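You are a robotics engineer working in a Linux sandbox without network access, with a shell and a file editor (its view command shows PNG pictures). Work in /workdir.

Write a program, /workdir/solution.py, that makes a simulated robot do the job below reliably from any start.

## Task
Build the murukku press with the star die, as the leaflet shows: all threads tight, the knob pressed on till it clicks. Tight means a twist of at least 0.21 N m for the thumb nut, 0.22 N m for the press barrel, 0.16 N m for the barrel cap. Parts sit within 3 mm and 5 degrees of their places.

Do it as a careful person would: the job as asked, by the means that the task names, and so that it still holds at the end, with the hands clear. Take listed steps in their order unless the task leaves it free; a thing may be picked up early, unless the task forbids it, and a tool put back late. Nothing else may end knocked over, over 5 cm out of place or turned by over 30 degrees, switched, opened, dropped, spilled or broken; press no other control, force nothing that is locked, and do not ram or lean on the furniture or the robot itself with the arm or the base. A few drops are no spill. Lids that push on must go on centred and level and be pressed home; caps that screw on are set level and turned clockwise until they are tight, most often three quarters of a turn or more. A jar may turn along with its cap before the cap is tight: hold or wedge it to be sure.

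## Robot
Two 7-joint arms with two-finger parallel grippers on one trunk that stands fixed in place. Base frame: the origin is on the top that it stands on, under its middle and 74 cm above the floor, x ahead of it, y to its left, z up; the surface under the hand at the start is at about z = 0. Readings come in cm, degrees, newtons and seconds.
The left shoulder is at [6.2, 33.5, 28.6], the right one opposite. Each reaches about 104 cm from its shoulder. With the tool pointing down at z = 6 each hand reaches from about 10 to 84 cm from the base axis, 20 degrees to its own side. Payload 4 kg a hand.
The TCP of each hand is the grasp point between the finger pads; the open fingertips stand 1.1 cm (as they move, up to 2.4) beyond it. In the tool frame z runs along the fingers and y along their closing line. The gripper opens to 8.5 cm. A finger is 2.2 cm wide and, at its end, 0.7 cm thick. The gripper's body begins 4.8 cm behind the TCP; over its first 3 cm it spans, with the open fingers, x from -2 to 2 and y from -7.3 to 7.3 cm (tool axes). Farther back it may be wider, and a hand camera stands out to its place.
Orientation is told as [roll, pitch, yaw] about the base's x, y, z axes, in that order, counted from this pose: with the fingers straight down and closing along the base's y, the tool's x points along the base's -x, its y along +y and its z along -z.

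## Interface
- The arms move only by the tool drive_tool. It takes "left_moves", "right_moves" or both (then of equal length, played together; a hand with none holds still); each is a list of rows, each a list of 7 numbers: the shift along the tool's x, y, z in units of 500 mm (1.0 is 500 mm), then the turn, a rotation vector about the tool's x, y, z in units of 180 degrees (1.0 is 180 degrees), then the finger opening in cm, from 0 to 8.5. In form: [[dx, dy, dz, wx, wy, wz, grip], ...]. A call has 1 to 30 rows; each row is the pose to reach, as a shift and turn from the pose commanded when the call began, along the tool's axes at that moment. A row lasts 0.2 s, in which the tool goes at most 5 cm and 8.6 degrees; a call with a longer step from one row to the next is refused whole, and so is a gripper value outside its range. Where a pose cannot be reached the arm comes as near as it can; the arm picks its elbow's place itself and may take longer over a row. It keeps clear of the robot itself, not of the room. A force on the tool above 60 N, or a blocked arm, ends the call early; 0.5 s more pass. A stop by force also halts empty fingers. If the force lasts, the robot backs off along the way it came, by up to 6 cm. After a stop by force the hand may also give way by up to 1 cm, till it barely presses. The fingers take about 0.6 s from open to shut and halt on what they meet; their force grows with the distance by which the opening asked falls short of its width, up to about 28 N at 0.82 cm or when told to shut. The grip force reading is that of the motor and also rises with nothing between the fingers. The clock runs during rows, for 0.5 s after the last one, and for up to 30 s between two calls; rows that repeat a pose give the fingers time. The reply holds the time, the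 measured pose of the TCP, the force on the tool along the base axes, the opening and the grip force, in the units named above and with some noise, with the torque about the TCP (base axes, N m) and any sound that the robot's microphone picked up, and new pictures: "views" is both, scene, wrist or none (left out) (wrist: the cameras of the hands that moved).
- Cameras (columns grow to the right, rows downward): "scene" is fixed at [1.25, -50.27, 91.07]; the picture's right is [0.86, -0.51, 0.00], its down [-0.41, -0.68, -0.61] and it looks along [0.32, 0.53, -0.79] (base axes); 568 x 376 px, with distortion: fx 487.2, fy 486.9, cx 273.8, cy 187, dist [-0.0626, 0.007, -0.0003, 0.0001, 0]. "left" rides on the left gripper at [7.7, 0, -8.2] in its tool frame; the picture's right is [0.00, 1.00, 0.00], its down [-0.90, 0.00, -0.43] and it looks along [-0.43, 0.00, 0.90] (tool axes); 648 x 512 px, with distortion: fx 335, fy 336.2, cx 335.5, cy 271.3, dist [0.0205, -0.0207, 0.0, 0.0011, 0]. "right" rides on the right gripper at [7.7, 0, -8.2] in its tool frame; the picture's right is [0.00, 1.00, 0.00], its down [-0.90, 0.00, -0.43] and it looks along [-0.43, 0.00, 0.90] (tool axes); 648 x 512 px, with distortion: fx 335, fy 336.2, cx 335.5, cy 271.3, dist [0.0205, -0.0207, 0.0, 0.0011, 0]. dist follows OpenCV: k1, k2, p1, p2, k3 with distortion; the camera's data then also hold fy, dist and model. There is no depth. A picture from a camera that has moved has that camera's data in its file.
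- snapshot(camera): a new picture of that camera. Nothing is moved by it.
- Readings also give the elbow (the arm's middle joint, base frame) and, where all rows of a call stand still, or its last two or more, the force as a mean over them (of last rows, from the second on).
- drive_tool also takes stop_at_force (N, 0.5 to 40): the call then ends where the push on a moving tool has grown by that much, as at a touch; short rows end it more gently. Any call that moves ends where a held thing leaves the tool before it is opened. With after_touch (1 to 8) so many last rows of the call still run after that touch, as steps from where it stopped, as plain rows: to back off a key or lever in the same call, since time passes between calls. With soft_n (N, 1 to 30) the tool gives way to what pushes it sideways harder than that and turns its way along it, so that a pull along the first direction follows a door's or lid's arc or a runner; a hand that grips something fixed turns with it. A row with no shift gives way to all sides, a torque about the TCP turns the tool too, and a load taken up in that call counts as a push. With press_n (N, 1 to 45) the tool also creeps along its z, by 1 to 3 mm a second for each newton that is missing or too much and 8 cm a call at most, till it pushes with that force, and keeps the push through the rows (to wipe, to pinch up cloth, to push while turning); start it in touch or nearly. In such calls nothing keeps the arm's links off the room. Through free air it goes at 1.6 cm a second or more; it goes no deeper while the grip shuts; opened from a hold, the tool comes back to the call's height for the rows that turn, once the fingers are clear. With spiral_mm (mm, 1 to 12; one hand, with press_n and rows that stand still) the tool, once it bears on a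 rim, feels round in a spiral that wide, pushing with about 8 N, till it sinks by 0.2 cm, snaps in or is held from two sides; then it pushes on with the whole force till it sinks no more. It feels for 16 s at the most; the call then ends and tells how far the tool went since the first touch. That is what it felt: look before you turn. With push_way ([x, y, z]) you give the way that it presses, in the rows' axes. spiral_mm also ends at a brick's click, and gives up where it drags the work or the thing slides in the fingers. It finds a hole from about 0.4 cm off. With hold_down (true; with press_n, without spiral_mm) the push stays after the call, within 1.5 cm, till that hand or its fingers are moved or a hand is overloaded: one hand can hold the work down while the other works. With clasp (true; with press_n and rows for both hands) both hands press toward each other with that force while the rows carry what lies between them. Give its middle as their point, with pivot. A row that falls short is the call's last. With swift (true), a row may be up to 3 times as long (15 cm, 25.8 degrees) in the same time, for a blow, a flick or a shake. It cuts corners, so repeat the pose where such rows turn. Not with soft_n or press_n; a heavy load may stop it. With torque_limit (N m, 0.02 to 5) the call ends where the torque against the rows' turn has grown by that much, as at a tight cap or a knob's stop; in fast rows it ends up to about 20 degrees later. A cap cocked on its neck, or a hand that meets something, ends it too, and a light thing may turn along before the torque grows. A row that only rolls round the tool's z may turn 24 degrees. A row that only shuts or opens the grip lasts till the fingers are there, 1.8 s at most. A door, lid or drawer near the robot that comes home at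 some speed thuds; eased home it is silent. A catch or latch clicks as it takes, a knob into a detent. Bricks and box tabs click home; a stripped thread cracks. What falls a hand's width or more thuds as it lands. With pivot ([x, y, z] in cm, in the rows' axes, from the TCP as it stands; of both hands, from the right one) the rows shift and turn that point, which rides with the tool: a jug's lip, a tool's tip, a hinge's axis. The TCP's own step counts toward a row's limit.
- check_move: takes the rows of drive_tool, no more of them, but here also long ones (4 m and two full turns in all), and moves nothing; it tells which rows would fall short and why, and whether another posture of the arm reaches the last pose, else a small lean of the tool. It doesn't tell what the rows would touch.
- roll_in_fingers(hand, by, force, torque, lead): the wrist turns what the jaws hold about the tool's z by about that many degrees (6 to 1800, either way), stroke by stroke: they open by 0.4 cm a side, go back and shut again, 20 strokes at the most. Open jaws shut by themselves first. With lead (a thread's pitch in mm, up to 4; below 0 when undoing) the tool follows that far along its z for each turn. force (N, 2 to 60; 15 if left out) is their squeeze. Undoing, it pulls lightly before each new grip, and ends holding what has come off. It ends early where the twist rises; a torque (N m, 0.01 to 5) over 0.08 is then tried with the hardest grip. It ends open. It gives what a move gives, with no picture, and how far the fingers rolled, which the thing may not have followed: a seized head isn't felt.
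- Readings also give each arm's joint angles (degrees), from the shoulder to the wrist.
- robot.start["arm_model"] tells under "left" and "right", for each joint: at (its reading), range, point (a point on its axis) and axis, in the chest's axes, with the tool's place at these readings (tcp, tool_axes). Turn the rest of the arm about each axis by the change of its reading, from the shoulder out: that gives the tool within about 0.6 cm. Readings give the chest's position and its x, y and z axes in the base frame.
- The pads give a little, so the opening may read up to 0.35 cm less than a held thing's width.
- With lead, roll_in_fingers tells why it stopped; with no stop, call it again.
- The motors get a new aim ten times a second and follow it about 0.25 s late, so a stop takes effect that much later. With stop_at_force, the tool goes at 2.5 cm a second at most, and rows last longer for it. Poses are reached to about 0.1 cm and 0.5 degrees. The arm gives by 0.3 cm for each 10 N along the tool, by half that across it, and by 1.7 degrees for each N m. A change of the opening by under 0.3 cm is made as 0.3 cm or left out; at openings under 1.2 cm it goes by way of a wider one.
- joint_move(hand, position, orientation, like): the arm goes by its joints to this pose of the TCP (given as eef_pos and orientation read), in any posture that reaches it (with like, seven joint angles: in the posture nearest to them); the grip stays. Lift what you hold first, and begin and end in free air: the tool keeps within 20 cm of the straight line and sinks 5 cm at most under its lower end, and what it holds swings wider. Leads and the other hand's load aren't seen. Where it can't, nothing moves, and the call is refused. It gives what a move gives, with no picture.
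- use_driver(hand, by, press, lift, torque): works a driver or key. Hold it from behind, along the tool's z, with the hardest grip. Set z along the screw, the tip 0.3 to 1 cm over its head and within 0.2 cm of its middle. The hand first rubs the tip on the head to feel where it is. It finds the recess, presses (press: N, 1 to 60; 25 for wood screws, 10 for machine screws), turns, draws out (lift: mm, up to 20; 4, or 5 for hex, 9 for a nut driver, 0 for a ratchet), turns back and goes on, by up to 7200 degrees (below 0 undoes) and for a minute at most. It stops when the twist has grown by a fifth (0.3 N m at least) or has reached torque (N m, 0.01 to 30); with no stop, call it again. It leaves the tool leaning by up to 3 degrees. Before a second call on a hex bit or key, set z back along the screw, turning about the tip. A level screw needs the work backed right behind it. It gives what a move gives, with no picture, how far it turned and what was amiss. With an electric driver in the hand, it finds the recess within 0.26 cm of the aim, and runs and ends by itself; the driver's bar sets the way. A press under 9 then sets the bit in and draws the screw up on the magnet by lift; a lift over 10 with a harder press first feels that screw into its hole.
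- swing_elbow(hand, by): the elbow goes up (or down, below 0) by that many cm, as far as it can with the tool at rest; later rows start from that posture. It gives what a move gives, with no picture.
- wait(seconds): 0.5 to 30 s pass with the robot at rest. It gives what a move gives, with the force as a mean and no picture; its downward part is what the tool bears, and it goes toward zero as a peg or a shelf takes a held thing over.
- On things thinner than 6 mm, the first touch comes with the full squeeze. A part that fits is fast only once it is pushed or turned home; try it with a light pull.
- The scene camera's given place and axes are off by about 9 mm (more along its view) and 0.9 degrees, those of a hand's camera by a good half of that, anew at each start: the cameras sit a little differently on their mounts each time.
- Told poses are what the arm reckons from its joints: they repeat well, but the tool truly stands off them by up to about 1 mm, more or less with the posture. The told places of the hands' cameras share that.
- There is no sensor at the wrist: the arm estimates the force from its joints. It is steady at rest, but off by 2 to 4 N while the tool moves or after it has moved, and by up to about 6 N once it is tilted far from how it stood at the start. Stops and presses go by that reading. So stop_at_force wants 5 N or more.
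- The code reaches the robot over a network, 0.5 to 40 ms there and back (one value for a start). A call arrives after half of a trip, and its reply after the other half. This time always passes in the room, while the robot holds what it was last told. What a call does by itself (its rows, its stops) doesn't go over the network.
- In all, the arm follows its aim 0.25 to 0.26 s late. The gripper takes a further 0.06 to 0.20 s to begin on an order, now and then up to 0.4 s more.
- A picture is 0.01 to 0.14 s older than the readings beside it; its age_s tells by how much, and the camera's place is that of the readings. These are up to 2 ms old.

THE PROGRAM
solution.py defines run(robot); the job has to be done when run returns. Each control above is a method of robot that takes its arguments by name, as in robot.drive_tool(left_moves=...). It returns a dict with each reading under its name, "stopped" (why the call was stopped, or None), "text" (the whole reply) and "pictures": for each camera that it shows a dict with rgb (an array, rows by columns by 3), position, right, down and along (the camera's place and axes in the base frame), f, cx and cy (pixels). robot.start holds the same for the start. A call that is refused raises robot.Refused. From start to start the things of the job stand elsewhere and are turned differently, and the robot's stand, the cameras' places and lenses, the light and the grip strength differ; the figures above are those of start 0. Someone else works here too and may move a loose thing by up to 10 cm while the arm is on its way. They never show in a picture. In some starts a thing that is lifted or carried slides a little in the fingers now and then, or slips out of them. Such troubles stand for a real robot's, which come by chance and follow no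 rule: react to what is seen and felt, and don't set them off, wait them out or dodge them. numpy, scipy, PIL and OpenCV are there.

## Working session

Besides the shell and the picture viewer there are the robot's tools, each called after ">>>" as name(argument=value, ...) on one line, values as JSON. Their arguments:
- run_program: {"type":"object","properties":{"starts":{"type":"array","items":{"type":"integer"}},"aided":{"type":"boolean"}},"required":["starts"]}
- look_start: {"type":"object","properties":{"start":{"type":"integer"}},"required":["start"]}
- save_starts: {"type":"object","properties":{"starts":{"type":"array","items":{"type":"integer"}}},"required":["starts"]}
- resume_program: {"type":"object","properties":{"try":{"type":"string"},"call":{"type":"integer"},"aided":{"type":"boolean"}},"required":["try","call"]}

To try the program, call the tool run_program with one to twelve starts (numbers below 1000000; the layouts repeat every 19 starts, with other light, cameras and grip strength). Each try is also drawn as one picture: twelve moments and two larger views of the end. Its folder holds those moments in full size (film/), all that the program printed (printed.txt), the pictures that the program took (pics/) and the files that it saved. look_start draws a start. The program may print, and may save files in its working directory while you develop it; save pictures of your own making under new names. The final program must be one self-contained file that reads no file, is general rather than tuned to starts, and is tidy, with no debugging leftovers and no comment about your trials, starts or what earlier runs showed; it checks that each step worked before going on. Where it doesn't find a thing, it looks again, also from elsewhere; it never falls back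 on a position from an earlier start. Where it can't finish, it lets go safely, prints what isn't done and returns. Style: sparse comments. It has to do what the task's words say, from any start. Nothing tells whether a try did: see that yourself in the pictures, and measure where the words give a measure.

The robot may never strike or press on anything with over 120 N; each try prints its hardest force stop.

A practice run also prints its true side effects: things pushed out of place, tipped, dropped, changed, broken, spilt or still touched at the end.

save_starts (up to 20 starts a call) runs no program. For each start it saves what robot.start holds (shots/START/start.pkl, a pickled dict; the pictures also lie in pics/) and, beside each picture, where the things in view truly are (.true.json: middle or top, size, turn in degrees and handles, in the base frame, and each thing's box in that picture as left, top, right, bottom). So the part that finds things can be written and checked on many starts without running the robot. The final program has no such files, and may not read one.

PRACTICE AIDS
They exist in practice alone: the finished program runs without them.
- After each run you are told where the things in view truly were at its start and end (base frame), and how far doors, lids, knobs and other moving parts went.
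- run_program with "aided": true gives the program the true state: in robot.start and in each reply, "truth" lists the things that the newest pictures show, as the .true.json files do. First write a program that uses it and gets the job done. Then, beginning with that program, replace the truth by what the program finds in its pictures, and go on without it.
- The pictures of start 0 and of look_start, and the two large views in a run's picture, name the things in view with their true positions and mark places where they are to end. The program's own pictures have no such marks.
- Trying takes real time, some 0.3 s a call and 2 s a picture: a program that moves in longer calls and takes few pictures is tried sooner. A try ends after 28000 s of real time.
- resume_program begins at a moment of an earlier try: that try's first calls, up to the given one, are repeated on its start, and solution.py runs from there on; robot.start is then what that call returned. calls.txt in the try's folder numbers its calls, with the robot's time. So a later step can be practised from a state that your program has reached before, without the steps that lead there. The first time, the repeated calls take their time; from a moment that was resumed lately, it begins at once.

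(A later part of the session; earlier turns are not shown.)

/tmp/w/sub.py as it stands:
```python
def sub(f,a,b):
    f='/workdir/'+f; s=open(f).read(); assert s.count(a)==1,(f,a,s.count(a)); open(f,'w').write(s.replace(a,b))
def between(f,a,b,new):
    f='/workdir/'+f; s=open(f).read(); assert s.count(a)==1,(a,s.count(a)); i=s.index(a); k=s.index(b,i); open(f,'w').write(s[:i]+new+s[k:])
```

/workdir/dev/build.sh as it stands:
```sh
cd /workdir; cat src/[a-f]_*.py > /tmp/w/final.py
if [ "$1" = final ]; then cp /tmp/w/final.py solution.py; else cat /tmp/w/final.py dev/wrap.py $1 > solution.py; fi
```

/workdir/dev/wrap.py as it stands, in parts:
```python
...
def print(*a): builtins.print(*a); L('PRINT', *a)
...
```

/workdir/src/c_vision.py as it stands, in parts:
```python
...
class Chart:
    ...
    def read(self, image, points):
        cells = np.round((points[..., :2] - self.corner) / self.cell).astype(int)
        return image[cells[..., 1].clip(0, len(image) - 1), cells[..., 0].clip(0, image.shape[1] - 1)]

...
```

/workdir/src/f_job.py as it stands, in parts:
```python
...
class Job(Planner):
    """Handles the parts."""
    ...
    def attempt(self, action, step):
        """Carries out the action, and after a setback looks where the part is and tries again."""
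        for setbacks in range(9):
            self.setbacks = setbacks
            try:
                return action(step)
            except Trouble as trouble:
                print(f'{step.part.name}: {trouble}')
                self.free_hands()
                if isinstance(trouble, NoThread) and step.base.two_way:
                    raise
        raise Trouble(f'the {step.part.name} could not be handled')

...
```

```bash
cd /workdir; cat src/d_arm.py
```

```text
# ---------------------------------------------------------------- arms

STEADY_ELBOW = np.array([1, 1, 0, 1, 1, 1, 1])


def fingertips(gap):
    """How far the fingertips stand beyond the TCP."""
    return np.interp(gap, [0, 1, 3, 4.8, 5.7, 7, 8.5], [2.38, 2.42, 2.35, 2.1, 1.92, 1.58, 1.08])


def hand_balls(gap):
    """Balls (x, y, z, radius) in the tool frame that fill the hand."""
    tip, pad = fingertips(gap), gap / 2
    quarter = [(1, 0.1, 0.1, 0.1), (1, 0.65, 0.1, 0.1), (0.4, 0.38, 0.4, 0.38), (0.45, 0.72, 1.3, 0.72),
               (0.4, 0.8, 2.4, 0.8), (0.3, 0.95, 3.6, 0.95), (0.4, 1.7, 5.2, 1.5)]
    half = [(side * x, pad + y, tip - z, r) for x, y, z, r in quarter for side in (-1, 1)]
    half += [(0, min(pad + 3, 5.2), -5.5, 2), (0, 5, -8, 2.3), (0, 1.8, -7.2, 2.3), (5.5, 2.5, -16, 3.1)]
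    body = [(0, 0, -9.5, 3.9), (0, 0, -13, 4), (0, 0, -18, 4.2), (0, 0, -24, 4.4),
            (8.2, 0, -9.4, 2.3), (5, 0, -11, 2.2), (-4.2, 0, -9.5, 2.3)]
    return np.vstack([half, np.array(half) * [1, -1, 1, 1], body])


def gap_between(balls, others):
    """For each set of balls, the least gap to the others."""
    spans = np.linalg.norm(balls[..., None, :3] - others[:, :3], axis=-1)
    return (spans - balls[..., 3:] - others[:, 3]).min((-1, -2))


def carried(balls, p, R):
    """Balls of the tool frame, as they stand at many poses of the tool."""
    centres = balls[:, :3] @ R.transpose(0, 2, 1) + p[:, None]
    return np.concatenate([centres, np.broadcast_to(balls[:, 3:], centres.shape[:2] + (1,))], 2)


class Chain:
    """The kinematics of one arm, for many postures at a time."""
    WRIST = 31.0

    def __init__(self, model, chest):
        self.axes, self.points = unit(model['axis']), np.array(model['point']) + chest
        self.tool = Pose(np.array(model['tcp']) + chest, np.array(model['tool_axes']).T)
        self.low, self.high = np.array(model['range'], float).T
        p, R, points, axes = self.forward(-np.array([model['at']], float))
        self.tool, self.points, self.axes = Pose(p[0], R[0]), points[0], axes[0]
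        self.shoulder = np.append(self.points[0, :2], self.points[1, 2])

    def forward(self, q):
        R, shift, points, axes = np.tile(np.eye(3), (len(q), 1, 1)), 0, [], []
        for point, axis, degrees in zip(self.points, self.axes, q.T):
            points.append(R @ point + shift)
            axes.append(R @ axis)
            R = R @ spin(axis, degrees)
            shift = points[-1] - R @ point
        return R @ self.tool.p + shift, R @ self.tool.R, np.stack(points, 1), np.stack(axes, 1)

    def pose(self, q):
        p, R, _, _ = self.forward(q[None])
        return Pose(p[0], R[0])

    def converge(self, q, goal, steps, free=np.ones(7)):
        for _ in range(steps):
            p, R, points, axes = self.forward(q)
            miss = np.hstack([(goal.p - p) / 30, np.radians(turn_vector(goal.R @ R.transpose(0, 2, 1)))])
            error = np.linalg.norm(miss, axis=1)
            if error.max() < 1e-3:
                break
            J = np.concatenate([np.cross(axes, p[:, None] - points) / 30, axes], 2) * free[:, None]
            step = (J @ np.linalg.solve(J.transpose(0, 2, 1) @ J + 1e-3 * np.eye(6), miss[..., None]))[..., 0]
            q = q + np.degrees(step / np.maximum(1, np.abs(step).max(1, keepdims=True) / 0.7))
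        return q, error < 3e-3

    def slack(self, q):
        """How far the joints are from their limits."""
        return np.minimum(q - self.low, self.high - q).min(-1)

    def solve(self, goal):
        """Postures that reach the goal, those with the elbow straight up first."""
        wrist = goal.p - goal.axis * self.WRIST - self.shoulder
        if not 24.5 < np.linalg.norm(wrist) < 72.5:
            return []
        seeds = [[bearing(wrist) * self.axes[0, 2], 20, swivel, 100, 0, 60, roll]
                 for swivel in (0, -30, 30, -60, 60) for roll in (-90, 90)]
        q, reached = self.converge(np.array(seeds), goal, 14, STEADY_ELBOW)
        q = wrap(q)
        q = q[reached & (self.slack(q) > 4)]
        return [a for k, a in enumerate(q) if not k or np.abs(a - q[k - 1]).max() > 5]

    def shifted(self, q, shift):
        """A list with the posture in which the tool is shifted by that much, or an empty one."""
        q, reached = self.converge(q[None], self.pose(q) + shift, 12, STEADY_ELBOW)
        return [q[0]] if reached[0] and self.slack(q[0]) > 3 else []

    def follow(self, q, shift, roll=0.0):
        """The postures on a straight way of the tool, or None where it leaves the reach."""
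        start, way = self.pose(q), [q[None]]
        count = int(max(np.linalg.norm(shift) / 2.5, abs(roll) / 15)) + 1
        for share in np.arange(1, count + 1) / count:
            q, reached = self.converge(way[-1], start @ Pose(R=spin(Z, roll * share)) + shift * share, 5)
            if not reached[0] or self.slack(q[0]) < 3:
                return None
            way.append(q)
        return np.vstack(way)

    def links(self, q):
        """Balls that fill the upper arm and the forearm."""
        points = self.forward(q)[2]
        balls = [np.c_[points[:, a] + (points[:, b] - points[:, a]) * share, np.full(len(q), radius)]
                 for a, b, radius in ((1, 3, 5.6), (3, 5, 5.0)) for share in np.linspace(0.2, 1, 5)]
        return np.stack(balls, 1)


class Arm:
    """One arm: its controls, its readings and what it holds."""

    def __init__(self, robot, side, readings):
        self.robot, self.side, self.readings = robot, side, readings
        self.outward = 1 if side == 'left' else -1
        self.chain = Chain(robot.start['arm_model'][side], np.array(robot.start['chest position']))
        self.column = Thing(COLUMN, Pose(self.chain.shoulder * [1, 1, 0]))
        self.aim, self.grip = self.pose, 8.5
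        self.eye = np.zeros(6)
        self.load = self.hold = self.pinch = self.stance = self.parking = None
        self.parked = self.clicked = False

    def read(self, name):
        return np.array(self.readings[f'{self.side}_{name}'], float)

    @property
    def pose(self):
        return Pose(self.read('eef_pos'),
                    Rotation.from_euler('xyz', self.read('orientation'), degrees=True).as_matrix() @ DOWN)

    @property
    def joints(self):
        return self.read('joint angles')

    @property
    def gap(self):
        return float(self.read('finger_gap'))

    def balls(self, q, gap=None):
        p, R, _, _ = self.chain.forward(q)
        return np.hstack([carried(hand_balls(self.gap if gap is None else gap), p, R), self.chain.links(q)])

    def call(self, control, **arguments):
        try:
            reply = getattr(self.robot, control)(**arguments)
        except self.robot.Refused as refusal:
            raise Refusal(refusal) from refusal
        self.readings.update(reply)
        self.clicked |= any(sound in str(reply.get('heard')) for sound in ('click', 'snap'))
        return reply

    def drive(self, goal=None, grip=None, step=4.0, dwell=0, **options):
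        """Moves the tool in a straight line; returns the reply."""
        goal = goal or self.aim
        self.grip = float(np.clip(self.grip if grip is None else grip, 0, 8.5))
        move = self.aim.inverse() @ goal
        twist = turn_vector(move.R)
        count = int(min(max(np.linalg.norm(move.p) / step, np.linalg.norm(twist) / 7) + 1, 30 - dwell))
        shares = np.minimum(np.arange(1, count + dwell + 1) / count, 1)
        rows = [[*(move.p * share / 50).tolist(), *(twist * share / 180).tolist(), self.grip] for share in shares]
        reply = self.call('drive_tool', **{f'{self.side}_moves': rows}, **options)
        now = self.pose
        if 'spiral_mm' in options or np.linalg.norm(now.p - goal.p) > 0.5 and 'stop_at_force' not in options:
            self.aim = now
        elif 'press_n' in options:
            self.aim = goal + goal.axis * (goal.axis @ (now.p - goal.p))
        elif reply['stopped']:
            way = unit(goal.p - self.aim.p)
            self.aim = goal + way * (way @ (now.p - goal.p))
        else:
            self.aim = goal
        return reply

    def swing(self, q, goal=None):
        """Goes by the joints to the posture q, in which the tool stands at the goal."""
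        goal = goal or self.chain.pose(q)
        angles = Rotation.from_matrix(goal.R @ DOWN).as_euler('xyz', degrees=True)
        reply = self.call('joint_move', hand=self.side, position=goal.p.tolist(),
                          orientation=angles.tolist(), like=q.tolist())
        self.aim, self.parked = self.pose if reply['stopped'] else goal, False
        if reply['stopped']:
            raise Trouble(reply['stopped'])

    def glide(self, q, goal=None, splits=4):
        """The same in pieces so short that the tool keeps to the straight way of the joints."""
        middle = (self.joints + q) / 2
        first, between, last = self.chain.forward(np.array([self.joints, middle, q]))[0]
        if not splits:
            return self.swing(q, goal)
        if np.linalg.norm(between - (first + last) / 2) < 4:
            with contextlib.suppress(Refusal):
                return self.swing(q, goal)
        self.glide(middle, None, splits - 1)
        self.glide(q, goal, splits - 1)
```

```bash
cd /workdir; cat src/a_base.py | sed -n 1,60p; cat /tmp/w/seek.txt | cut -c1-300; sed -n 1,200p src/e_room.py
```

```text
"""Assembles the murukku press. Lengths are in cm, angles in degrees."""
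import contextlib
import itertools

import cv2
import numpy as np
from scipy.spatial.transform import Rotation

X, Y, Z = np.eye(3)
HANDS = ('left', 'right')
DOWN = np.diag([-1.0, 1.0, -1.0])


class Trouble(Exception):
    """A step did not go as planned."""


class Refusal(Trouble):
    """The robot turned a call down and did not move."""


class NoWay(Trouble):
    """Things stand in the way of an arm, which did not move."""


class NoThread(Trouble):
    """A part that screws on sank past the place where its thread should have begun."""


def best(options):
    """Of tuples that begin with a cost, the cheapest; None counts as no option."""
    return min(filter(None, options), key=lambda option: option[0], default=None)


# ---------------------------------------------------------------- geometry

def unit(v):
    v = np.asarray(v, float)
    return v / (np.linalg.norm(v, axis=-1, keepdims=True) + 1e-12)


def spin(axis, degrees):
    a = np.radians(np.asarray(degrees, float))[..., None, None]
    x, y, z = axis
    k = np.array([[0, -z, y], [z, 0, -x], [-y, x, 0]], float)
    return np.eye(3) + np.sin(a) * k + (1 - np.cos(a)) * (k @ k)


def turn(vector):
    return Rotation.from_rotvec(vector, degrees=True).as_matrix()


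def turn_vector(matrix):
    return Rotation.from_matrix(matrix).as_rotvec(degrees=True)


def angle(a, b):
    return np.degrees(np.arccos(np.clip(unit(a) @ unit(b), -1, 1)))




# ---------------------------------------------------------------- ways through the room

def upright(p, camera):
    """The tool pointing down at p, with its camera toward that bearing."""
    return Pose(p, spin(Z, camera + 180) @ DOWN)


class Clutter(Thing):
    """Large patches that are neither bare table nor a known thing."""
    HEIGHT = 8.5

    def __init__(self, chart, patches):
        super().__init__(None, Pose())
        self.chart, self.gaps = chart, chart.gaps(patches)

    def distance(self, points, radii=0.0):
        return np.hypot(self.chart.read(self.gaps, points), np.maximum(points[..., 2] - self.HEIGHT, 0)) - radii


class Room:
    """What the arms have to keep clear of."""

    def __init__(self, arms):
        self.arms, self.things, self.floor, self.tight = arms, list(MAST), 0.0, False
        self.chance = np.random.default_rng(0)

    def other(self, arm):
        return self.arms[arm is self.arms[0]]

    def clearance(self, balls, skip=()):
        """For each set of balls, the least gap to the things that stand in the room."""
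        gaps = [thing.distance(balls[..., :3], balls[..., 3]).min(-1)
                for thing in self.things if thing.pose and thing not in skip]
        return np.min(gaps, 0)

    def arm_clearance(self, arm, q, gap=None, skip=(), beside=None):
        """The same for an arm in many postures, also to the other arm as it stands or in the posture beside."""
        other = self.other(arm)
        balls = arm.balls(q, gap)
        links = balls[..., 3] > 4.1
        balls[..., 3] += links
        stout = balls[:, balls[0, :, 3] > 1.4]
        theirs = other.balls((other.joints if beside is None else beside)[None])[0]
        hand = balls[:, :-10]
        robot = np.min([gap_between(stout, theirs[theirs[:, 3] > 0.9]) - 1.5,
                        other.column.distance(balls[..., :3], balls[..., 3]).min(-1) - 0.7,
                        arm.column.distance(hand[..., :3], hand[..., 3]).min(-1) - 0.7], 0)
        return np.min([self.clearance(balls, skip), robot + 1.2 * self.tight,
                       (stout[..., 2] - stout[..., 3]).min(-1)], 0)

    def hand_clearance(self, tool, gaps, skip):
        balls = np.vstack([carried(hand_balls(gap), tool.p[None], tool.R[None]) for gap in gaps])
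        return self.clearance(balls, skip).min() if (balls[..., 2] - balls[..., 3]).min() > 0.08 else -1

    def approach(self, arm, contact, shifts, gaps, skip=(), start=None, rolling=False, beside=None):
        """The best posture from which the tool can go straight to contact and leave it by each of the shifts.

        Returns (cost in seconds, posture at the end of the first shift), or None.
        """
        if self.hand_clearance(contact, gaps, skip) < 0.2:
            return None
        options, beside = [], self.other(arm).parking if beside is None else beside
        for q in arm.chain.solve(contact):
            ways = [arm.chain.follow(q, shift) for shift in shifts]
            if rolling:
                ways += [arm.chain.follow(q, 0 * Z, roll) for roll in (-90, 180)]
            if any(way is None for way in ways[:len(shifts)]):
                continue
            postures = np.vstack([way for way in ways if way is not None])
            room = self.arm_clearance(arm, postures, gaps[0], skip, beside).min()
            if room > 0.2:
                doubt = (12 * max(0, 1.5 - room) + max(0, 20 - arm.chain.slack(postures).min()) / 3
                         + 8 * sum(way is None for way in ways))
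                time = np.abs(ways[0][-1] - (arm.joints if start is None else start)).max() / 20
                options.append((doubt + time + abs(q[2]) / 5, ways[0][-1]))
                if doubt < 4:
                    break
        return best(options)

    def leeway(self, arm, a, b):
        """The least gap that arm and load keep on the way of the joints from a to b."""
        count = int((np.abs(b - a) / [2, 2, 3, 3, 5, 4, 8]).max()) + 2
        q = np.linspace(a, b, count)
        p, R, _, _ = arm.chain.forward(q)
        gaps = np.minimum(self.arm_clearance(arm, q), p[:, 2] - 2.4 - self.floor)
        if arm.load:
            cloud = arm.hold(arm.load.shape.cloud)
            balls = carried(np.c_[cloud, np.full(len(cloud), 0.3)], p, R)
            for rest in (self.clearance(balls), balls[..., 2].min(-1),
                         *(each.column.distance(balls[..., :3], 0.3).min(-1) for each in self.arms)):
                gaps = np.minimum(gaps, rest)
        return gaps.min()

    def low_ways(self, arm, goal):
        """Ways on which the load stays low, so that it cannot fall far, and is high only next to the higher end."""
        chain = arm.chain

        def underside(q):
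            return (chain.pose(q) @ arm.hold)(arm.load.shape.cloud)[:, 2].min()

        low, high = sorted((arm.joints, goal), key=underside)
        way, drop = (chain.pose(low).p - chain.pose(high).p) * [1, 1, 0], underside(high) - underside(low)
        for lift, distance, degrees in itertools.product((0, 3), (10, 14, 19), (0, -40, 40, -80, 80)):
            aside = spin(Z, degrees) @ unit(way) * distance
            if drop > lift + 2.5 and apart(way, aside) < np.linalg.norm(way):
                vias = (chain.shifted(low, Z * lift) if lift else []) + chain.shifted(high, aside + Z * (lift - drop))
                for vias in (vias, vias + chain.shifted(high, aside)):
                    yield vias if high is goal else vias[::-1]

    def route(self, arm, goal):
        """Postures that lead to the goal posture, as low and direct as the room allows; None if none do."""
        start, chain, known = arm.joints, arm.chain, {}
        top = max(chain.pose(start).p[2], chain.pose(goal).p[2])

        def raised(q, height, aside=0 * X):
            rise = height - chain.pose(q).p[2]
            return chain.shifted(q, Z * rise + aside) if rise > 1 else []

        def candidates(tries):
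            if arm.load:
                yield from self.low_ways(arm, goal)
            yield []
            for extra in (0, 5, 11, 19, 30):
                up, down = raised(start, top + extra), raised(goal, top + extra)
                yield from (up, down, up + down)
            for _ in range(tries):
                levels, aside = top + self.chance.choice([0, 5, 11, 19], 3), self.chance.normal(0, [4, 4, 0], (3, 3))
                middle = (start + goal) / 2 + self.chance.normal(0, [20, 8, 20, 8, 15, 8, 30])
                between = raised(middle, levels[1] + 5, aside[1] * 2) if self.chance.random() < 0.5 else []
                yield raised(start, levels[0], aside[0]) + between + raised(goal, levels[2], aside[2])

        def leeway(a, b):
            key = a.tobytes(), b.tobytes()
            if key not in known:
                known[key] = self.leeway(arm, a, b)
            return known[key]

        ends = min(leeway(start, start), max(leeway(goal, goal), 0.3))
        for margin, tries in ((1.5, 20), (0.7, 60), (0.3, 100)):
            for vias in candidates(tries):
                if all(leeway(a, b) > min(margin, ends - 0.2) for a, b in zip([start] + vias, vias + [goal])):
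                    return vias + [goal]
        return None
```

```bash
cd /workdir; python3 - <<'E'
exec(open('dev/sub.py').read())
sub('src/f_job.py', """    except Trouble as trouble:
        missing =""", """    except (Trouble, ValueError) as trouble:
        missing =""")
E
cat >> dev/wrap.py <<'E'
_build = Job.build
def build(self):
    try: _build(self)
    except ValueError:
        import traceback; print(traceback.format_exc()); raise
Job.build = build
E
python3 -c "import numpy as np; print(issubclass(np.linalg.LinAlgError, ValueError))"; sleep 420; cat /tmp/w/seek.txt | cut -c1-300
```

```text
True
50 cases
21 57 32 star die True err 0.2 0.82 truth [(array([54. ,  9.8,  3.6]), 90)] old False None None None [('', [-1.2, 0.3, -0.0])] 7s
21 57 41 star die True err 0.2 0.86 truth [(array([54. ,  9.8,  3.6]), 90)] old True [ 29.82 -14.31   2.02] 12 0.66 [('', [-1.2, 0.3, -0.0])] 8s
21 57 45 star die True err 1.3 0.55 truth [(array([54. ,  9.8,  3.6]), 90)] old False None None None [('', [-0.8, 0.2, -0.0])] 11s
21 65 42 plunger True err 0.2 0.56 truth [(array([33.4, 14.1,  1.3]), 99)] old True [33.58 14.29  1.28] 99 0.56 [('cap', [0.5, 0.5, -0.0])] 9s
done
```

```bash
cd /workdir; mkdir -p /tmp/w; bash dev/build.sh; python3 -c "import ast;ast.parse(open('solution.py').read())"
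```

```text
(no output)
```

>>> run_program(starts=[80,81,82,83,84,85,86,87,88,89,90,91], aided=true)

```text
start 80: the program ran to its end; ended at 1561 s after 430 calls; force stops 0; side effects: none; picture: runs/028_start80/film.png
truly, at the start (base frame, cm): press yoke middle [32.9, 17.0, 1.1], turned -103.0 degrees; star die middle [61.4, 9.1, 2.9], turned -83.0 degrees; plunger middle [49.6, -16.7, 6.1], turned -148.0 degrees; thumb nut middle [37.6, 3.6, 0.8], turned 29.0 degrees; thumb nut middle [45.6, 13.7, 0.8], turned 46.0 degrees; press barrel middle [51.1, -35.3, 2.4], turned 120.0 degrees; barrel cap middle [25.6, 0.6, 1.1], turned -31.0 degrees; plunger knob middle [22.3, -11.8, 2.0], turned 82.0 degrees; press leaflet middle [69.0, -17.6, 13.3], turned -89.0 degrees; noodle die middle [60.4, 17.0, 2.9], turned -83.0 degrees; die rest middle [60.9, 13.1, 1.3], turned -83.0 degrees; dough basin middle [55.0, 40.0, 4.1], turned -90.0 degrees
truly, at the end (base frame, cm): press yoke middle [39.0, -10.0, 7.3], turned -90.0 degrees; star die middle [39.0, -10.0, 7.3], turned -111.0 degrees; plunger middle [39.0, -10.0, 13.7], turned -179.0 degrees; thumb nut middle [39.0, -17.0, 8.1], turned 77.0 degrees; thumb nut middle [39.0, -3.0, 8.1], turned 13.0 degrees; press barrel middle [39.0, -10.0, 11.3], turned -79.0 degrees; barrel cap middle [39.0, -10.0, 15.2], turned 179.0 degrees; plunger knob middle [39.0, -10.0, 20.4], turned 81.0 degrees
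cap: it meets no thread
The press is built.

start 81: the program ran to its end; ended at 1118 s after 302 calls; force stops 0; side effects: none; picture: runs/028_start81/film.png
truly, at the start (base frame, cm): press yoke middle [27.5, 15.0, 1.1], turned -18.0 degrees; star die middle [53.5, 10.0, 2.9], turned -90.0 degrees; plunger middle [37.1, -31.1, 6.1], turned 25.0 degrees; thumb nut middle [27.6, -6.2, 0.8], turned 149.0 degrees; thumb nut middle [46.3, 21.9, 0.8], turned 39.0 degrees; press barrel middle [45.6, -36.1, 2.4], turned -82.0 degrees; barrel cap middle [45.8, 6.8, 1.1], turned 178.0 degrees; plunger knob middle [53.2, -42.4, 2.0], turned -59.0 degrees; press leaflet middle [68.2, -11.5, 13.3], turned -89.0 degrees; noodle die middle [53.5, 18.0, 2.9], turned -90.0 degrees; die rest middle [53.5, 14.0, 1.3], turned -90.0 degrees; dough basin middle [55.0, 40.0, 4.1], turned -90.0 degrees
truly, at the end (base frame, cm): press yoke middle [39.0, -10.0, 7.3], turned -90.0 degrees; star die middle [39.0, -10.0, 7.3], turned -140.0 degrees; plunger middle [39.0, -10.0, 13.7], turned 48.0 degrees; thumb nut middle [39.0, -17.0, 8.1], turned 165.0 degrees; thumb nut middle [39.0, -3.0, 8.1], turned -28.0 degrees; press barrel middle [39.0, -10.0, 11.3], turned -130.0 degrees; barrel cap middle [39.0, -10.0, 15.2], turned -118.0 degrees; plunger knob middle [39.0, -10.0, 20.4], turned 29.0 degrees
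The press is built.

start 82: the program ran to its end; ended at 1080 s after 285 calls; force stops 0; side effects: none; picture: runs/028_start82/film.png
truly, at the start (base frame, cm): press yoke middle [24.1, 12.3, 1.1], turned -175.0 degrees; star die middle [51.3, 12.0, 2.9], turned -73.0 degrees; plunger middle [40.6, -24.1, 6.1], turned 121.0 degrees; thumb nut middle [54.7, -1.2, 0.8], turned -176.0 degrees; thumb nut middle [40.4, 8.1, 0.8], turned 4.0 degrees; press barrel middle [52.0, -11.2, 2.4], turned 24.0 degrees; barrel cap middle [24.2, -7.9, 1.1], turned -128.0 degrees; plunger knob middle [41.9, -45.0, 2.0], turned 141.0 degrees; noodle die middle [49.0, 19.7, 2.9], turned -73.0 degrees; die rest middle [50.2, 15.8, 1.3], turned -73.0 degrees; press leaflet middle [68.7, -8.3, 13.3], turned -87.0 degrees; dough basin middle [55.0, 40.0, 4.1], turned -90.0 degrees
truly, at the end (base frame, cm): press yoke middle [39.1, -10.0, 7.3], turned 90.0 degrees; plunger middle [39.1, -10.0, 13.7], turned 121.0 degrees; thumb nut middle [39.0, -17.0, 8.1], turned 178.0 degrees; thumb nut middle [39.0, -3.0, 8.1], turned 111.0 degrees; press barrel middle [39.1, -10.0, 11.3], turned 139.0 degrees; barrel cap middle [39.1, -10.0, 15.2], turned -8.0 degrees; plunger knob middle [39.1, -10.0, 20.4], turned 171.0 degrees
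The press is built.

start 83: the program ran to its end; ended at 1105 s after 301 calls; force stops 0; side effects: none; picture: runs/028_start83/film.png
truly, at the start (base frame, cm): press yoke middle [30.2, 21.2, 1.1], turned -94.0 degrees; star die middle [64.4, 8.1, 2.9], turned -68.0 degrees; plunger middle [35.4, -32.1, 6.1], turned -21.0 degrees; thumb nut middle [30.9, -1.4, 0.8], turned -13.0 degrees; thumb nut middle [47.3, 20.7, 0.8], turned 54.0 degrees; press barrel middle [31.0, -15.1, 2.4], turned -102.0 degrees; barrel cap middle [41.7, 6.8, 1.1], turned 59.0 degrees; plunger knob middle [33.4, -24.1, 2.0], turned -121.0 degrees; press leaflet middle [59.9, -20.9, 13.3], turned -86.0 degrees; noodle die middle [61.4, 15.5, 2.9], turned -68.0 degrees; dough basin middle [55.0, 40.0, 4.1], turned -90.0 degrees; die rest middle [62.9, 11.8, 1.3], turned -68.0 degrees
truly, at the end (base frame, cm): press yoke middle [39.0, -10.0, 7.3], turned -90.0 degrees; plunger middle [39.0, -10.0, 13.7], turned 34.0 degrees; thumb nut middle [39.0, -17.0, 8.1], turned -24.0 degrees; thumb nut middle [39.0, -3.0, 8.1], turned 20.0 degrees; press barrel middle [39.0, -10.0, 11.3], turned 173.0 degrees; barrel cap middle [39.0, -10.0, 15.2], turned 31.0 degrees; plunger knob middle [39.0, -10.0, 20.4], turned -92.0 degrees
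The press is built.

start 84: the program ran to its end; ended at 1215 s after 339 calls; force stops 0; side effects: none; picture: runs/028_start84/film.png
truly, at the start (base frame, cm): press yoke middle [19.4, 12.7, 1.1], turned 50.0 degrees; star die middle [43.3, 5.0, 2.9], turned -77.0 degrees; plunger middle [34.0, -34.5, 6.1], turned 149.0 degrees; thumb nut middle [16.0, -10.8, 0.8], turned 24.0 degrees; thumb nut middle [37.6, 21.7, 0.8], turned -92.0 degrees; press barrel middle [20.4, -23.7, 2.4], turned -124.0 degrees; barrel cap middle [42.2, -24.5, 1.1], turned -142.0 degrees; plunger knob middle [24.5, -41.3, 2.0], turned -33.0 degrees; press leaflet middle [59.4, -8.2, 13.3], turned -89.0 degrees; noodle die middle [41.5, 12.8, 2.9], turned -77.0 degrees; die rest middle [42.4, 8.9, 1.3], turned -77.0 degrees; murukku tray middle [45.0, -60.0, 1.1], turned -2.0 degrees
truly, at the end (base frame, cm): press yoke middle [29.0, -10.0, 7.3], turned 90.0 degrees; plunger middle [29.1, -10.0, 13.7], turned 178.0 degrees; thumb nut middle [29.0, -17.0, 8.1], turned 13.0 degrees; thumb nut middle [29.0, -3.0, 8.1], turned -64.0 degrees; press barrel middle [29.0, -10.0, 11.3], turned -158.0 degrees; barrel cap middle [29.0, -10.0, 15.2], turned -53.0 degrees; plunger knob middle [29.1, -10.0, 20.4], turned 26.0 degrees
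The press is built.

start 85: the program ran to its end; ended at 1216 s after 353 calls; force stops 0; side effects: none; picture: runs/028_start85/film.png
truly, at the start (base frame, cm): press yoke middle [17.2, 38.9, 1.1], turned -97.0 degrees; star die middle [41.6, 33.4, 2.9], turned -90.0 degrees; plunger middle [24.0, -12.7, 6.1], turned 180.0 degrees; thumb nut middle [28.1, 36.6, 0.8], turned 20.0 degrees; press barrel middle [42.3, 20.6, 2.4], turned 9.0 degrees; barrel cap middle [25.0, 0.5, 1.1], turned 174.0 degrees; plunger knob middle [19.7, 8.1, 2.0], turned 111.0 degrees; press leaflet middle [58.5, 16.7, 13.3], turned -89.0 degrees; noodle die middle [41.7, 41.4, 2.9], turned -90.0 degrees; die rest middle [41.6, 37.4, 1.3], turned -90.0 degrees; dough basin middle [45.0, 70.0, 4.1], turned -90.0 degrees; murukku tray middle [45.0, -30.0, 1.1], turned -2.0 degrees
truly, at the end (base frame, cm): press yoke middle [29.0, 20.0, 7.3], turned -90.0 degrees; plunger middle [29.1, 20.1, 13.7], turned -119.0 degrees; thumb nut middle [29.0, 27.0, 8.1], turned 93.0 degrees; thumb nut middle [29.0, 13.0, 8.1], turned -131.0 degrees; press barrel middle [29.0, 20.0, 11.3], turned -156.0 degrees; barrel cap middle [29.0, 20.0, 15.2], turned -159.0 degrees; plunger knob middle [29.1, 20.1, 20.4], turned 82.0 degrees
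The press is built.

start 86: the program ran to its end; ended at 1106 s after 274 calls; force stops 0; side effects: none; picture: runs/028_start86/film.png
truly, at the start (base frame, cm): press yoke middle [21.5, 3.5, 1.1], turned -76.0 degrees; star die middle [42.3, 1.3, 2.9], turned -90.0 degrees; plunger middle [37.6, -43.1, 6.1], turned 44.0 degrees; thumb nut middle [24.0, -9.2, 0.8], turned -67.0 degrees; thumb nut middle [26.7, 16.3, 0.8], turned 34.0 degrees; press barrel middle [20.3, -26.4, 2.4], turned -57.0 degrees; barrel cap middle [47.6, -10.6, 1.1], turned 168.0 degrees; plunger knob middle [37.7, -34.2, 2.0], turned -115.0 degrees; noodle die middle [42.4, 9.3, 2.9], turned -90.0 degrees; press leaflet middle [64.7, -19.5, 13.3], turned -88.0 degrees; die rest middle [42.4, 5.3, 1.3], turned -90.0 degrees; murukku tray middle [50.0, -65.0, 1.1], turned -2.0 degrees; dough basin middle [50.0, 35.0, 4.1], turned -90.0 degrees
truly, at the end (base frame, cm): press yoke middle [34.0, -15.0, 7.3], turned -90.0 degrees; star die middle [35.1, -14.1, 1.9], turned -90.0 degrees; plunger middle [37.6, -43.1, 6.1], turned 44.0 degrees; thumb nut middle [34.0, -22.0, 8.1], turned -102.0 degrees; thumb nut middle [34.0, -8.0, 8.1], turned -43.0 degrees; press barrel middle [20.3, -26.4, 2.4], turned -57.0 degrees; barrel cap middle [47.6, -10.6, 1.1], turned 168.0 degrees; plunger knob middle [37.7, -34.2, 2.0], turned -115.0 degrees
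star die: stopped (right hand): the held thing left the tool; the commanded pose is now the measured one
star die: no hand can get at it
star die: no hand can get at it
star die: no hand can get at it
star die: no hand can get at it
star die: no hand can get at it
star die: no hand can get at it
star die: no hand can get at it
star die: no hand can get at it
Stopped: the star die could not be handled. Not fitted: star die, barrel, plunger, cap, knob.

start 87: the program ran to its end; ended at 1531 s after 421 calls; force stops 0; side effects: none; picture: runs/028_start87/film.png
truly, at the start (base frame, cm): press yoke middle [23.3, 18.3, 1.1], turned 126.0 degrees; star die middle [49.0, 14.3, 2.9], turned -56.0 degrees; plunger middle [54.1, -8.5, 6.1], turned 180.0 degrees; thumb nut middle [46.9, 0.6, 0.8], turned 175.0 degrees; thumb nut middle [22.8, -10.6, 0.8], turned 85.0 degrees; press barrel middle [43.7, -39.1, 2.4], turned 35.0 degrees; barrel cap middle [27.2, -19.9, 1.1], turned 77.0 degrees; plunger knob middle [43.3, -30.4, 2.0], turned -170.0 degrees; noodle die middle [44.5, 20.9, 2.9], turned -56.0 degrees; die rest middle [46.8, 17.6, 1.3], turned -56.0 degrees; press leaflet middle [68.7, -1.9, 13.3], turned -87.0 degrees; dough basin middle [55.0, 40.0, 4.1], turned -90.0 degrees
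truly, at the end (base frame, cm): press yoke middle [39.0, -10.1, 7.3], turned 90.0 degrees; plunger middle [39.0, -10.1, 13.7], turned -152.0 degrees; thumb nut middle [39.0, -17.0, 8.1], turned -178.0 degrees; thumb nut middle [39.0, -3.0, 8.1], turned 49.0 degrees; press barrel middle [39.0, -10.1, 11.3], turned 99.0 degrees; barrel cap middle [39.0, -10.1, 15.2], turned -165.0 degrees; plunger knob middle [39.0, -10.1, 20.4], turned -167.0 degrees
cap: it meets no thread
The press is built.

start 88: the program ran to its end; ended at 1161 s after 306 calls; force stops 0; side effects: none; picture: runs/028_start88/film.png
truly, at the start (base frame, cm): press yoke middle [26.1, 13.6, 1.1], turned -135.0 degrees; star die middle [52.0, 3.0, 2.9], turned -106.0 degrees; plunger middle [25.2, -23.4, 6.1], turned -32.0 degrees; thumb nut middle [45.7, -22.6, 0.8], turned 110.0 degrees; thumb nut middle [47.0, -4.9, 0.8], turned 155.0 degrees; press barrel middle [52.8, -13.2, 2.4], turned 28.0 degrees; barrel cap middle [15.6, -24.3, 1.1], turned -56.0 degrees; plunger knob middle [28.4, -6.8, 2.0], turned -25.0 degrees; noodle die middle [54.2, 10.7, 2.9], turned -106.0 degrees; die rest middle [53.1, 6.9, 1.3], turned -106.0 degrees; press leaflet middle [69.8, -20.7, 13.3], turned -91.0 degrees; dough basin middle [55.0, 40.0, 4.1], turned -90.0 degrees
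truly, at the end (base frame, cm): press yoke middle [39.0, -10.0, 7.3], turned -90.0 degrees; plunger middle [39.1, -10.0, 13.7], turned -31.0 degrees; thumb nut middle [39.0, -17.0, 8.1], turned 100.0 degrees; thumb nut middle [39.0, -3.0, 8.1], turned 153.0 degrees; press barrel middle [39.0, -10.0, 11.3], turned 169.0 degrees; barrel cap middle [39.0, -10.0, 15.2], turned -54.0 degrees; plunger knob middle [39.1, -10.0, 20.4], turned -24.0 degrees
The press is built.

start 89: the program ran to its end; ended at 1186 s after 325 calls; force stops 0; side effects: none; picture: runs/028_start89/film.png
truly, at the start (base frame, cm): press yoke middle [49.3, -4.8, 1.1], turned -97.0 degrees; star die middle [54.8, 10.2, 2.9], turned -88.0 degrees; plunger middle [25.0, -12.4, 6.1], turned 91.0 degrees; thumb nut middle [49.3, -26.9, 0.8], turned -130.0 degrees; thumb nut middle [37.5, 22.6, 0.8], turned 74.0 degrees; press barrel middle [45.9, -40.9, 2.4], turned -94.0 degrees; barrel cap middle [59.8, -35.4, 1.1], turned 7.0 degrees; plunger knob middle [36.4, -34.0, 2.0], turned 46.0 degrees; noodle die middle [54.5, 18.2, 2.9], turned -88.0 degrees; die rest middle [54.7, 14.2, 1.3], turned -88.0 degrees; press leaflet middle [69.5, -7.7, 13.3], turned -91.0 degrees; murukku tray middle [55.0, -60.0, 1.1], turned -2.0 degrees
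truly, at the end (base frame, cm): press yoke middle [39.0, -10.0, 7.3], turned -90.0 degrees; plunger middle [39.0, -10.0, 13.7], turned 121.0 degrees; thumb nut middle [39.0, -17.0, 8.1], turned -74.0 degrees; thumb nut middle [39.0, -3.0, 8.1], turned 32.0 degrees; press barrel middle [39.0, -10.0, 11.3], turned -130.0 degrees; barrel cap middle [39.0, -10.0, 15.2], turned -122.0 degrees; plunger knob middle [39.0, -10.0, 20.4], turned 106.0 degrees
cap: stopped (right hand): the held thing left the tool; the commanded pose is now the measured one
The press is built.

start 90: the program ran to its end; ended at 1211 s after 340 calls; force stops 0; side effects: none; picture: runs/028_start90/film.png
truly, at the start (base frame, cm): press yoke middle [23.9, 14.5, 1.1], turned -90.0 degrees; star die middle [49.2, 15.6, 2.9], turned -67.0 degrees; plunger middle [43.4, -29.3, 6.1], turned 5.0 degrees; thumb nut middle [36.3, 6.8, 0.8], turned 79.0 degrees; thumb nut middle [25.1, -0.5, 0.8], turned -166.0 degrees; press barrel middle [53.7, -7.1, 2.4], turned -58.0 degrees; barrel cap middle [53.4, -22.2, 1.1], turned 58.0 degrees; plunger knob middle [56.8, -36.8, 2.0], turned -149.0 degrees; press leaflet middle [69.9, -9.6, 13.3], turned -91.0 degrees; die rest middle [47.7, 19.3, 1.3], turned -67.0 degrees; noodle die middle [46.1, 23.0, 2.9], turned -67.0 degrees; dough basin middle [55.0, 40.0, 4.1], turned -90.0 degrees
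truly, at the end (base frame, cm): press yoke middle [39.1, -10.0, 7.3], turned -90.0 degrees; star die middle [39.1, -10.0, 7.3], turned -94.0 degrees; plunger middle [39.1, -10.0, 13.7], turned 35.0 degrees; thumb nut middle [39.0, -17.0, 8.1], turned -97.0 degrees; thumb nut middle [39.0, -3.0, 8.1], turned -170.0 degrees; press barrel middle [39.1, -10.0, 11.3], turned 12.0 degrees; barrel cap middle [39.1, -10.0, 15.2], turned -180.0 degrees; plunger knob middle [39.1, -10.0, 20.4], turned -90.0 degrees
thumb nut: stopped (left hand): the held thing left the tool; the commanded pose is now the measured one
barrel: it slipped from the fingers
The press is built.

start 91: the program ran to its end; ended at 1125 s after 313 calls; force stops 0; side effects: none; picture: runs/028_start91/film.png
truly, at the start (base frame, cm): press yoke middle [40.6, 12.6, 1.1], turned 161.0 degrees; star die middle [59.2, -14.5, 2.9], turned 178.0 degrees; plunger middle [16.2, 20.2, 6.1], turned -75.0 degrees; thumb nut middle [35.2, -14.5, 0.8], turned 86.0 degrees; thumb nut middle [54.2, 13.5, 0.8], turned 163.0 degrees; press barrel middle [22.3, 0.2, 2.4], turned 73.0 degrees; barrel cap middle [9.2, -22.4, 1.1], turned 16.0 degrees; plunger knob middle [25.0, -16.7, 2.0], turned 164.0 degrees; press leaflet middle [35.4, -35.0, 13.3], turned -180.0 degrees
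truly, at the end (base frame, cm): press yoke middle [35.0, -4.0, 7.3], turned 180.0 degrees; plunger middle [35.0, -4.0, 13.7], turned -104.0 degrees; thumb nut middle [28.0, -4.0, 8.1], turned 168.0 degrees; thumb nut middle [42.0, -4.0, 8.1], turned -57.0 degrees; press barrel middle [35.0, -4.0, 11.3], turned -131.0 degrees; barrel cap middle [35.0, -4.0, 15.2], turned 17.0 degrees; plunger knob middle [35.0, -4.0, 20.4], turned 163.0 degrees; press leaflet middle [35.4, -35.0, 13.3], turned -180.0 degrees
The press is built.
```

```bash
cd /workdir; grep -n "===== star die" runs/028_start86/log.txt | head; awk '/===== star die/{f=1} f' runs/028_start86/log.txt | cut -c1-230 | head -50
```

```text
171:===== star die
188:===== star die
197:===== star die
206:===== star die
215:===== star die
224:===== star die
233:===== star die
242:===== star die
251:===== star die
===== star die
  t787.0 r1218 r joint  [42.38  1.17 12.7 ] [  0.   -0.1 100.3] F [-1.1  0.6 -1.9] g 8.52 [  44   36    1   91   -1   53 -122]  
look 39 fetch [([42.3, 1.3, 2.9], 0)]
still_there True [42.34  1.29  2.86] 0 0.79
  t789.5 r1221 r drive  [42.37  1.3  10.7 ] [ -0.1  -0.1 100.3] F [-0.5  0.2 -1. ] g 6.72 [  44   38    2   92   -1   50 -122]  
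  t792.4 r1223 r drive {'stop_at_force': 10} [42.31  1.29  4.7 ] [  0.   -0.1 100.3] F [-1.   0.3 -1.5] g 6.72 [  44   44    2   95   -2   42 -121]  
look 40 pick [([42.3, 1.3, 2.9], 0)]
still_there True [42.3   1.32  2.87] 0 0.83
  t795.3 r1226 r drive  [42.32  1.3   4.74] [ -0.1  -0.1 100.3] F [-1.1  0.2 -1.4] g 4.68 [  44   43    2   95   -2   42 -121]  
  t796.4 r1228 r drive  [42.35  1.32  8.19] [ -0.1  -0.1 100.3] F [-0.1  0.2 -3.6] g 4.68 [  44   40    2   93   -2   46 -121]  
  t798.1 r1231 r joint  [ 43.21 -11.21   8.28] [  0.   -0.1 104.6] F [-0.5  0.7 -2.3] g 4.68 [  31   34    1  107   -1   39 -105]  
  t799.2 r1232 r joint  [ 43.22 -11.18  13.01] [ -0.1  -0.1 105.1] F [-0.1 -0.1 -2.8] g 4.68 [  31   29    1  105   -1   47 -104]  
  t800.6 r1233 r joint  [ 37.83 -13.27  13.02] [ -0.3  -0.1 105.1] F [-0.1  0.  -2.1] g 0.0 [  33   23    2  115   -1   42 -106] stopped (right hand): the held thing left the tool; the commanded pose is now the measured one {'hear
PRINT star die: stopped (right hand): the held thing left the tool; the commanded pose is now the measured one
  t803.7 r1236 r drive  [ 37.88 -13.25  13.  ] [ -0.2  -0.1 105.1] F [-0.1  0.  -2. ] g 5.76 [  33   23    2  115   -1   42 -106]  
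  t805.4 r1237 r drive  [ 37.77 -13.32  21.04] [ -0.3  -0.1 105.1] F [ 0.6 -0.9 -1.9] g 5.76 [  33   15    2  108   -1   56 -106]  
  t806.5 r1237 r drive  [ 37.78 -13.31  21.02] [ -0.3  -0.1 105.1] F [ 0.6 -0.9 -2. ] g 8.52 [  33   15    2  108   -1   56 -106]  
===== star die
  t808.3 r1239 r joint  [ 37.89 -13.28  30.98] [-0.1 -0.1 90.2] F [ 0.4 -0.2 -1.2] g 8.52 [  32   10    0   95    0   75 -121]  
look 41 peer [([35.1, -14.1, 1.9], 0)]
  t814.7 r1244 r joint  [ 37.89 -13.26  30.95] [  0.   0. 180.] F [-0.8 -0.4 -1.9] g 8.52 [ 30  10  -2  95   0  75 -32]  
look 42 peer [([35.1, -14.1, 1.9], 0)]
  t821.1 r1249 r joint  [ 37.87 -13.22  31.01] [ -0.1   0.2 -89.9] F [-1.1 -0.6 -2.2] g 8.52 [30 10 -2 95  0 75 58]  
look 43 peer [([35.1, -14.1, 1.9], 0)]
seek True [ 35.02 -14.15   1.68] 2 0.88
PRINT star die: no hand can get at it
===== star die
  t839.9 r1277 r joint  [ 35.04 -14.14  33.01] [ -0.1   0.1 -45. ] F [ 1.  -0.8 -2.6] g 8.52 [ 26   6  -7  96   1  78 101]  
look 44 peer [([35.1, -14.1, 1.9], 0)]
  t850.8 r1285 r joint  [ 34.99 -14.12  32.96] [  0.    0.  135.1] F [-0.5  0.4 -0.9] g 8.52 [ 35   5   2  97   0  78 -78]  
look 45 peer [([35.1, -14.1, 1.9], 0)]
  t857.2 r1290 r joint  [ 34.97 -14.14  32.97] [  -0.2   -0.1 -134.9] F [-1.3 -0.4 -2. ] g 8.52 [29  6 -4 97  0 78 12]  
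look 46 peer [([35.1, -14.1, 1.9], 0)]
seek True [ 35.03 -14.12   1.7 ] 7 0.83
PRINT star die: no hand can get at it
===== star die
  t878.2 r1319 r joint  [ 35.04 -14.15  34.99] [ -0.1  -0.1 -45.1] F [-0.4  0.3 -1.8] g 8.52 [ 29   5  -4  93   0  82 102]  
look 47 peer [([35.1, -14.1, 1.9], 0)]
  t886.9 r1325 r joint  [ 35.02 -14.14  34.96] [   0.    -0.1 -180. ] F [-0.4  0.5 -1.9] g 8.52 [ 34   5   2  94   0  82 -32]  
look 48 peer [([35.1, -14.1, 1.9], 0)]
  t893.3 r1330 r joint  [ 35.05 -14.13  35.01] [ 0.   0.2 89.9] F [-0.5  0.4 -2. ] g 8.52 [  38    5    5   94    0   82 -122]  
look 49 peer [([35.1, -14.1, 1.9], 0)]
seek True [ 35.04 -14.15   1.64] 5 0.8
PRINT star die: no hand can get at it
===== star die
  t910.9 r1358 r joint  [ 35.02 -14.13  37.02] [ 0.   0.1 90. ] F [ 0.1  0.2 -2.6] g 8.52 [  38    4    5   90    0   85 -122]  
look 50 peer [([35.1, -14.1, 1.9], 0)]
  t919.5 r1365 r joint  [ 35.05 -14.15  36.97] [   0.    -0.1 -135.1] F [ 0.2  0.3 -1.7] g 8.52 [30  5 -3 90  0 85 12]  
look 51 peer [([35.1, -14.1, 1.9], 0)]
  t925.9 r1370 r joint  [ 35.01 -14.14  37.  ] [  0.   -0.1 -45.1] F [-1.9  0.5 -1. ] g 8.52 [ 31   5  -2  90   0  85 102]  
```

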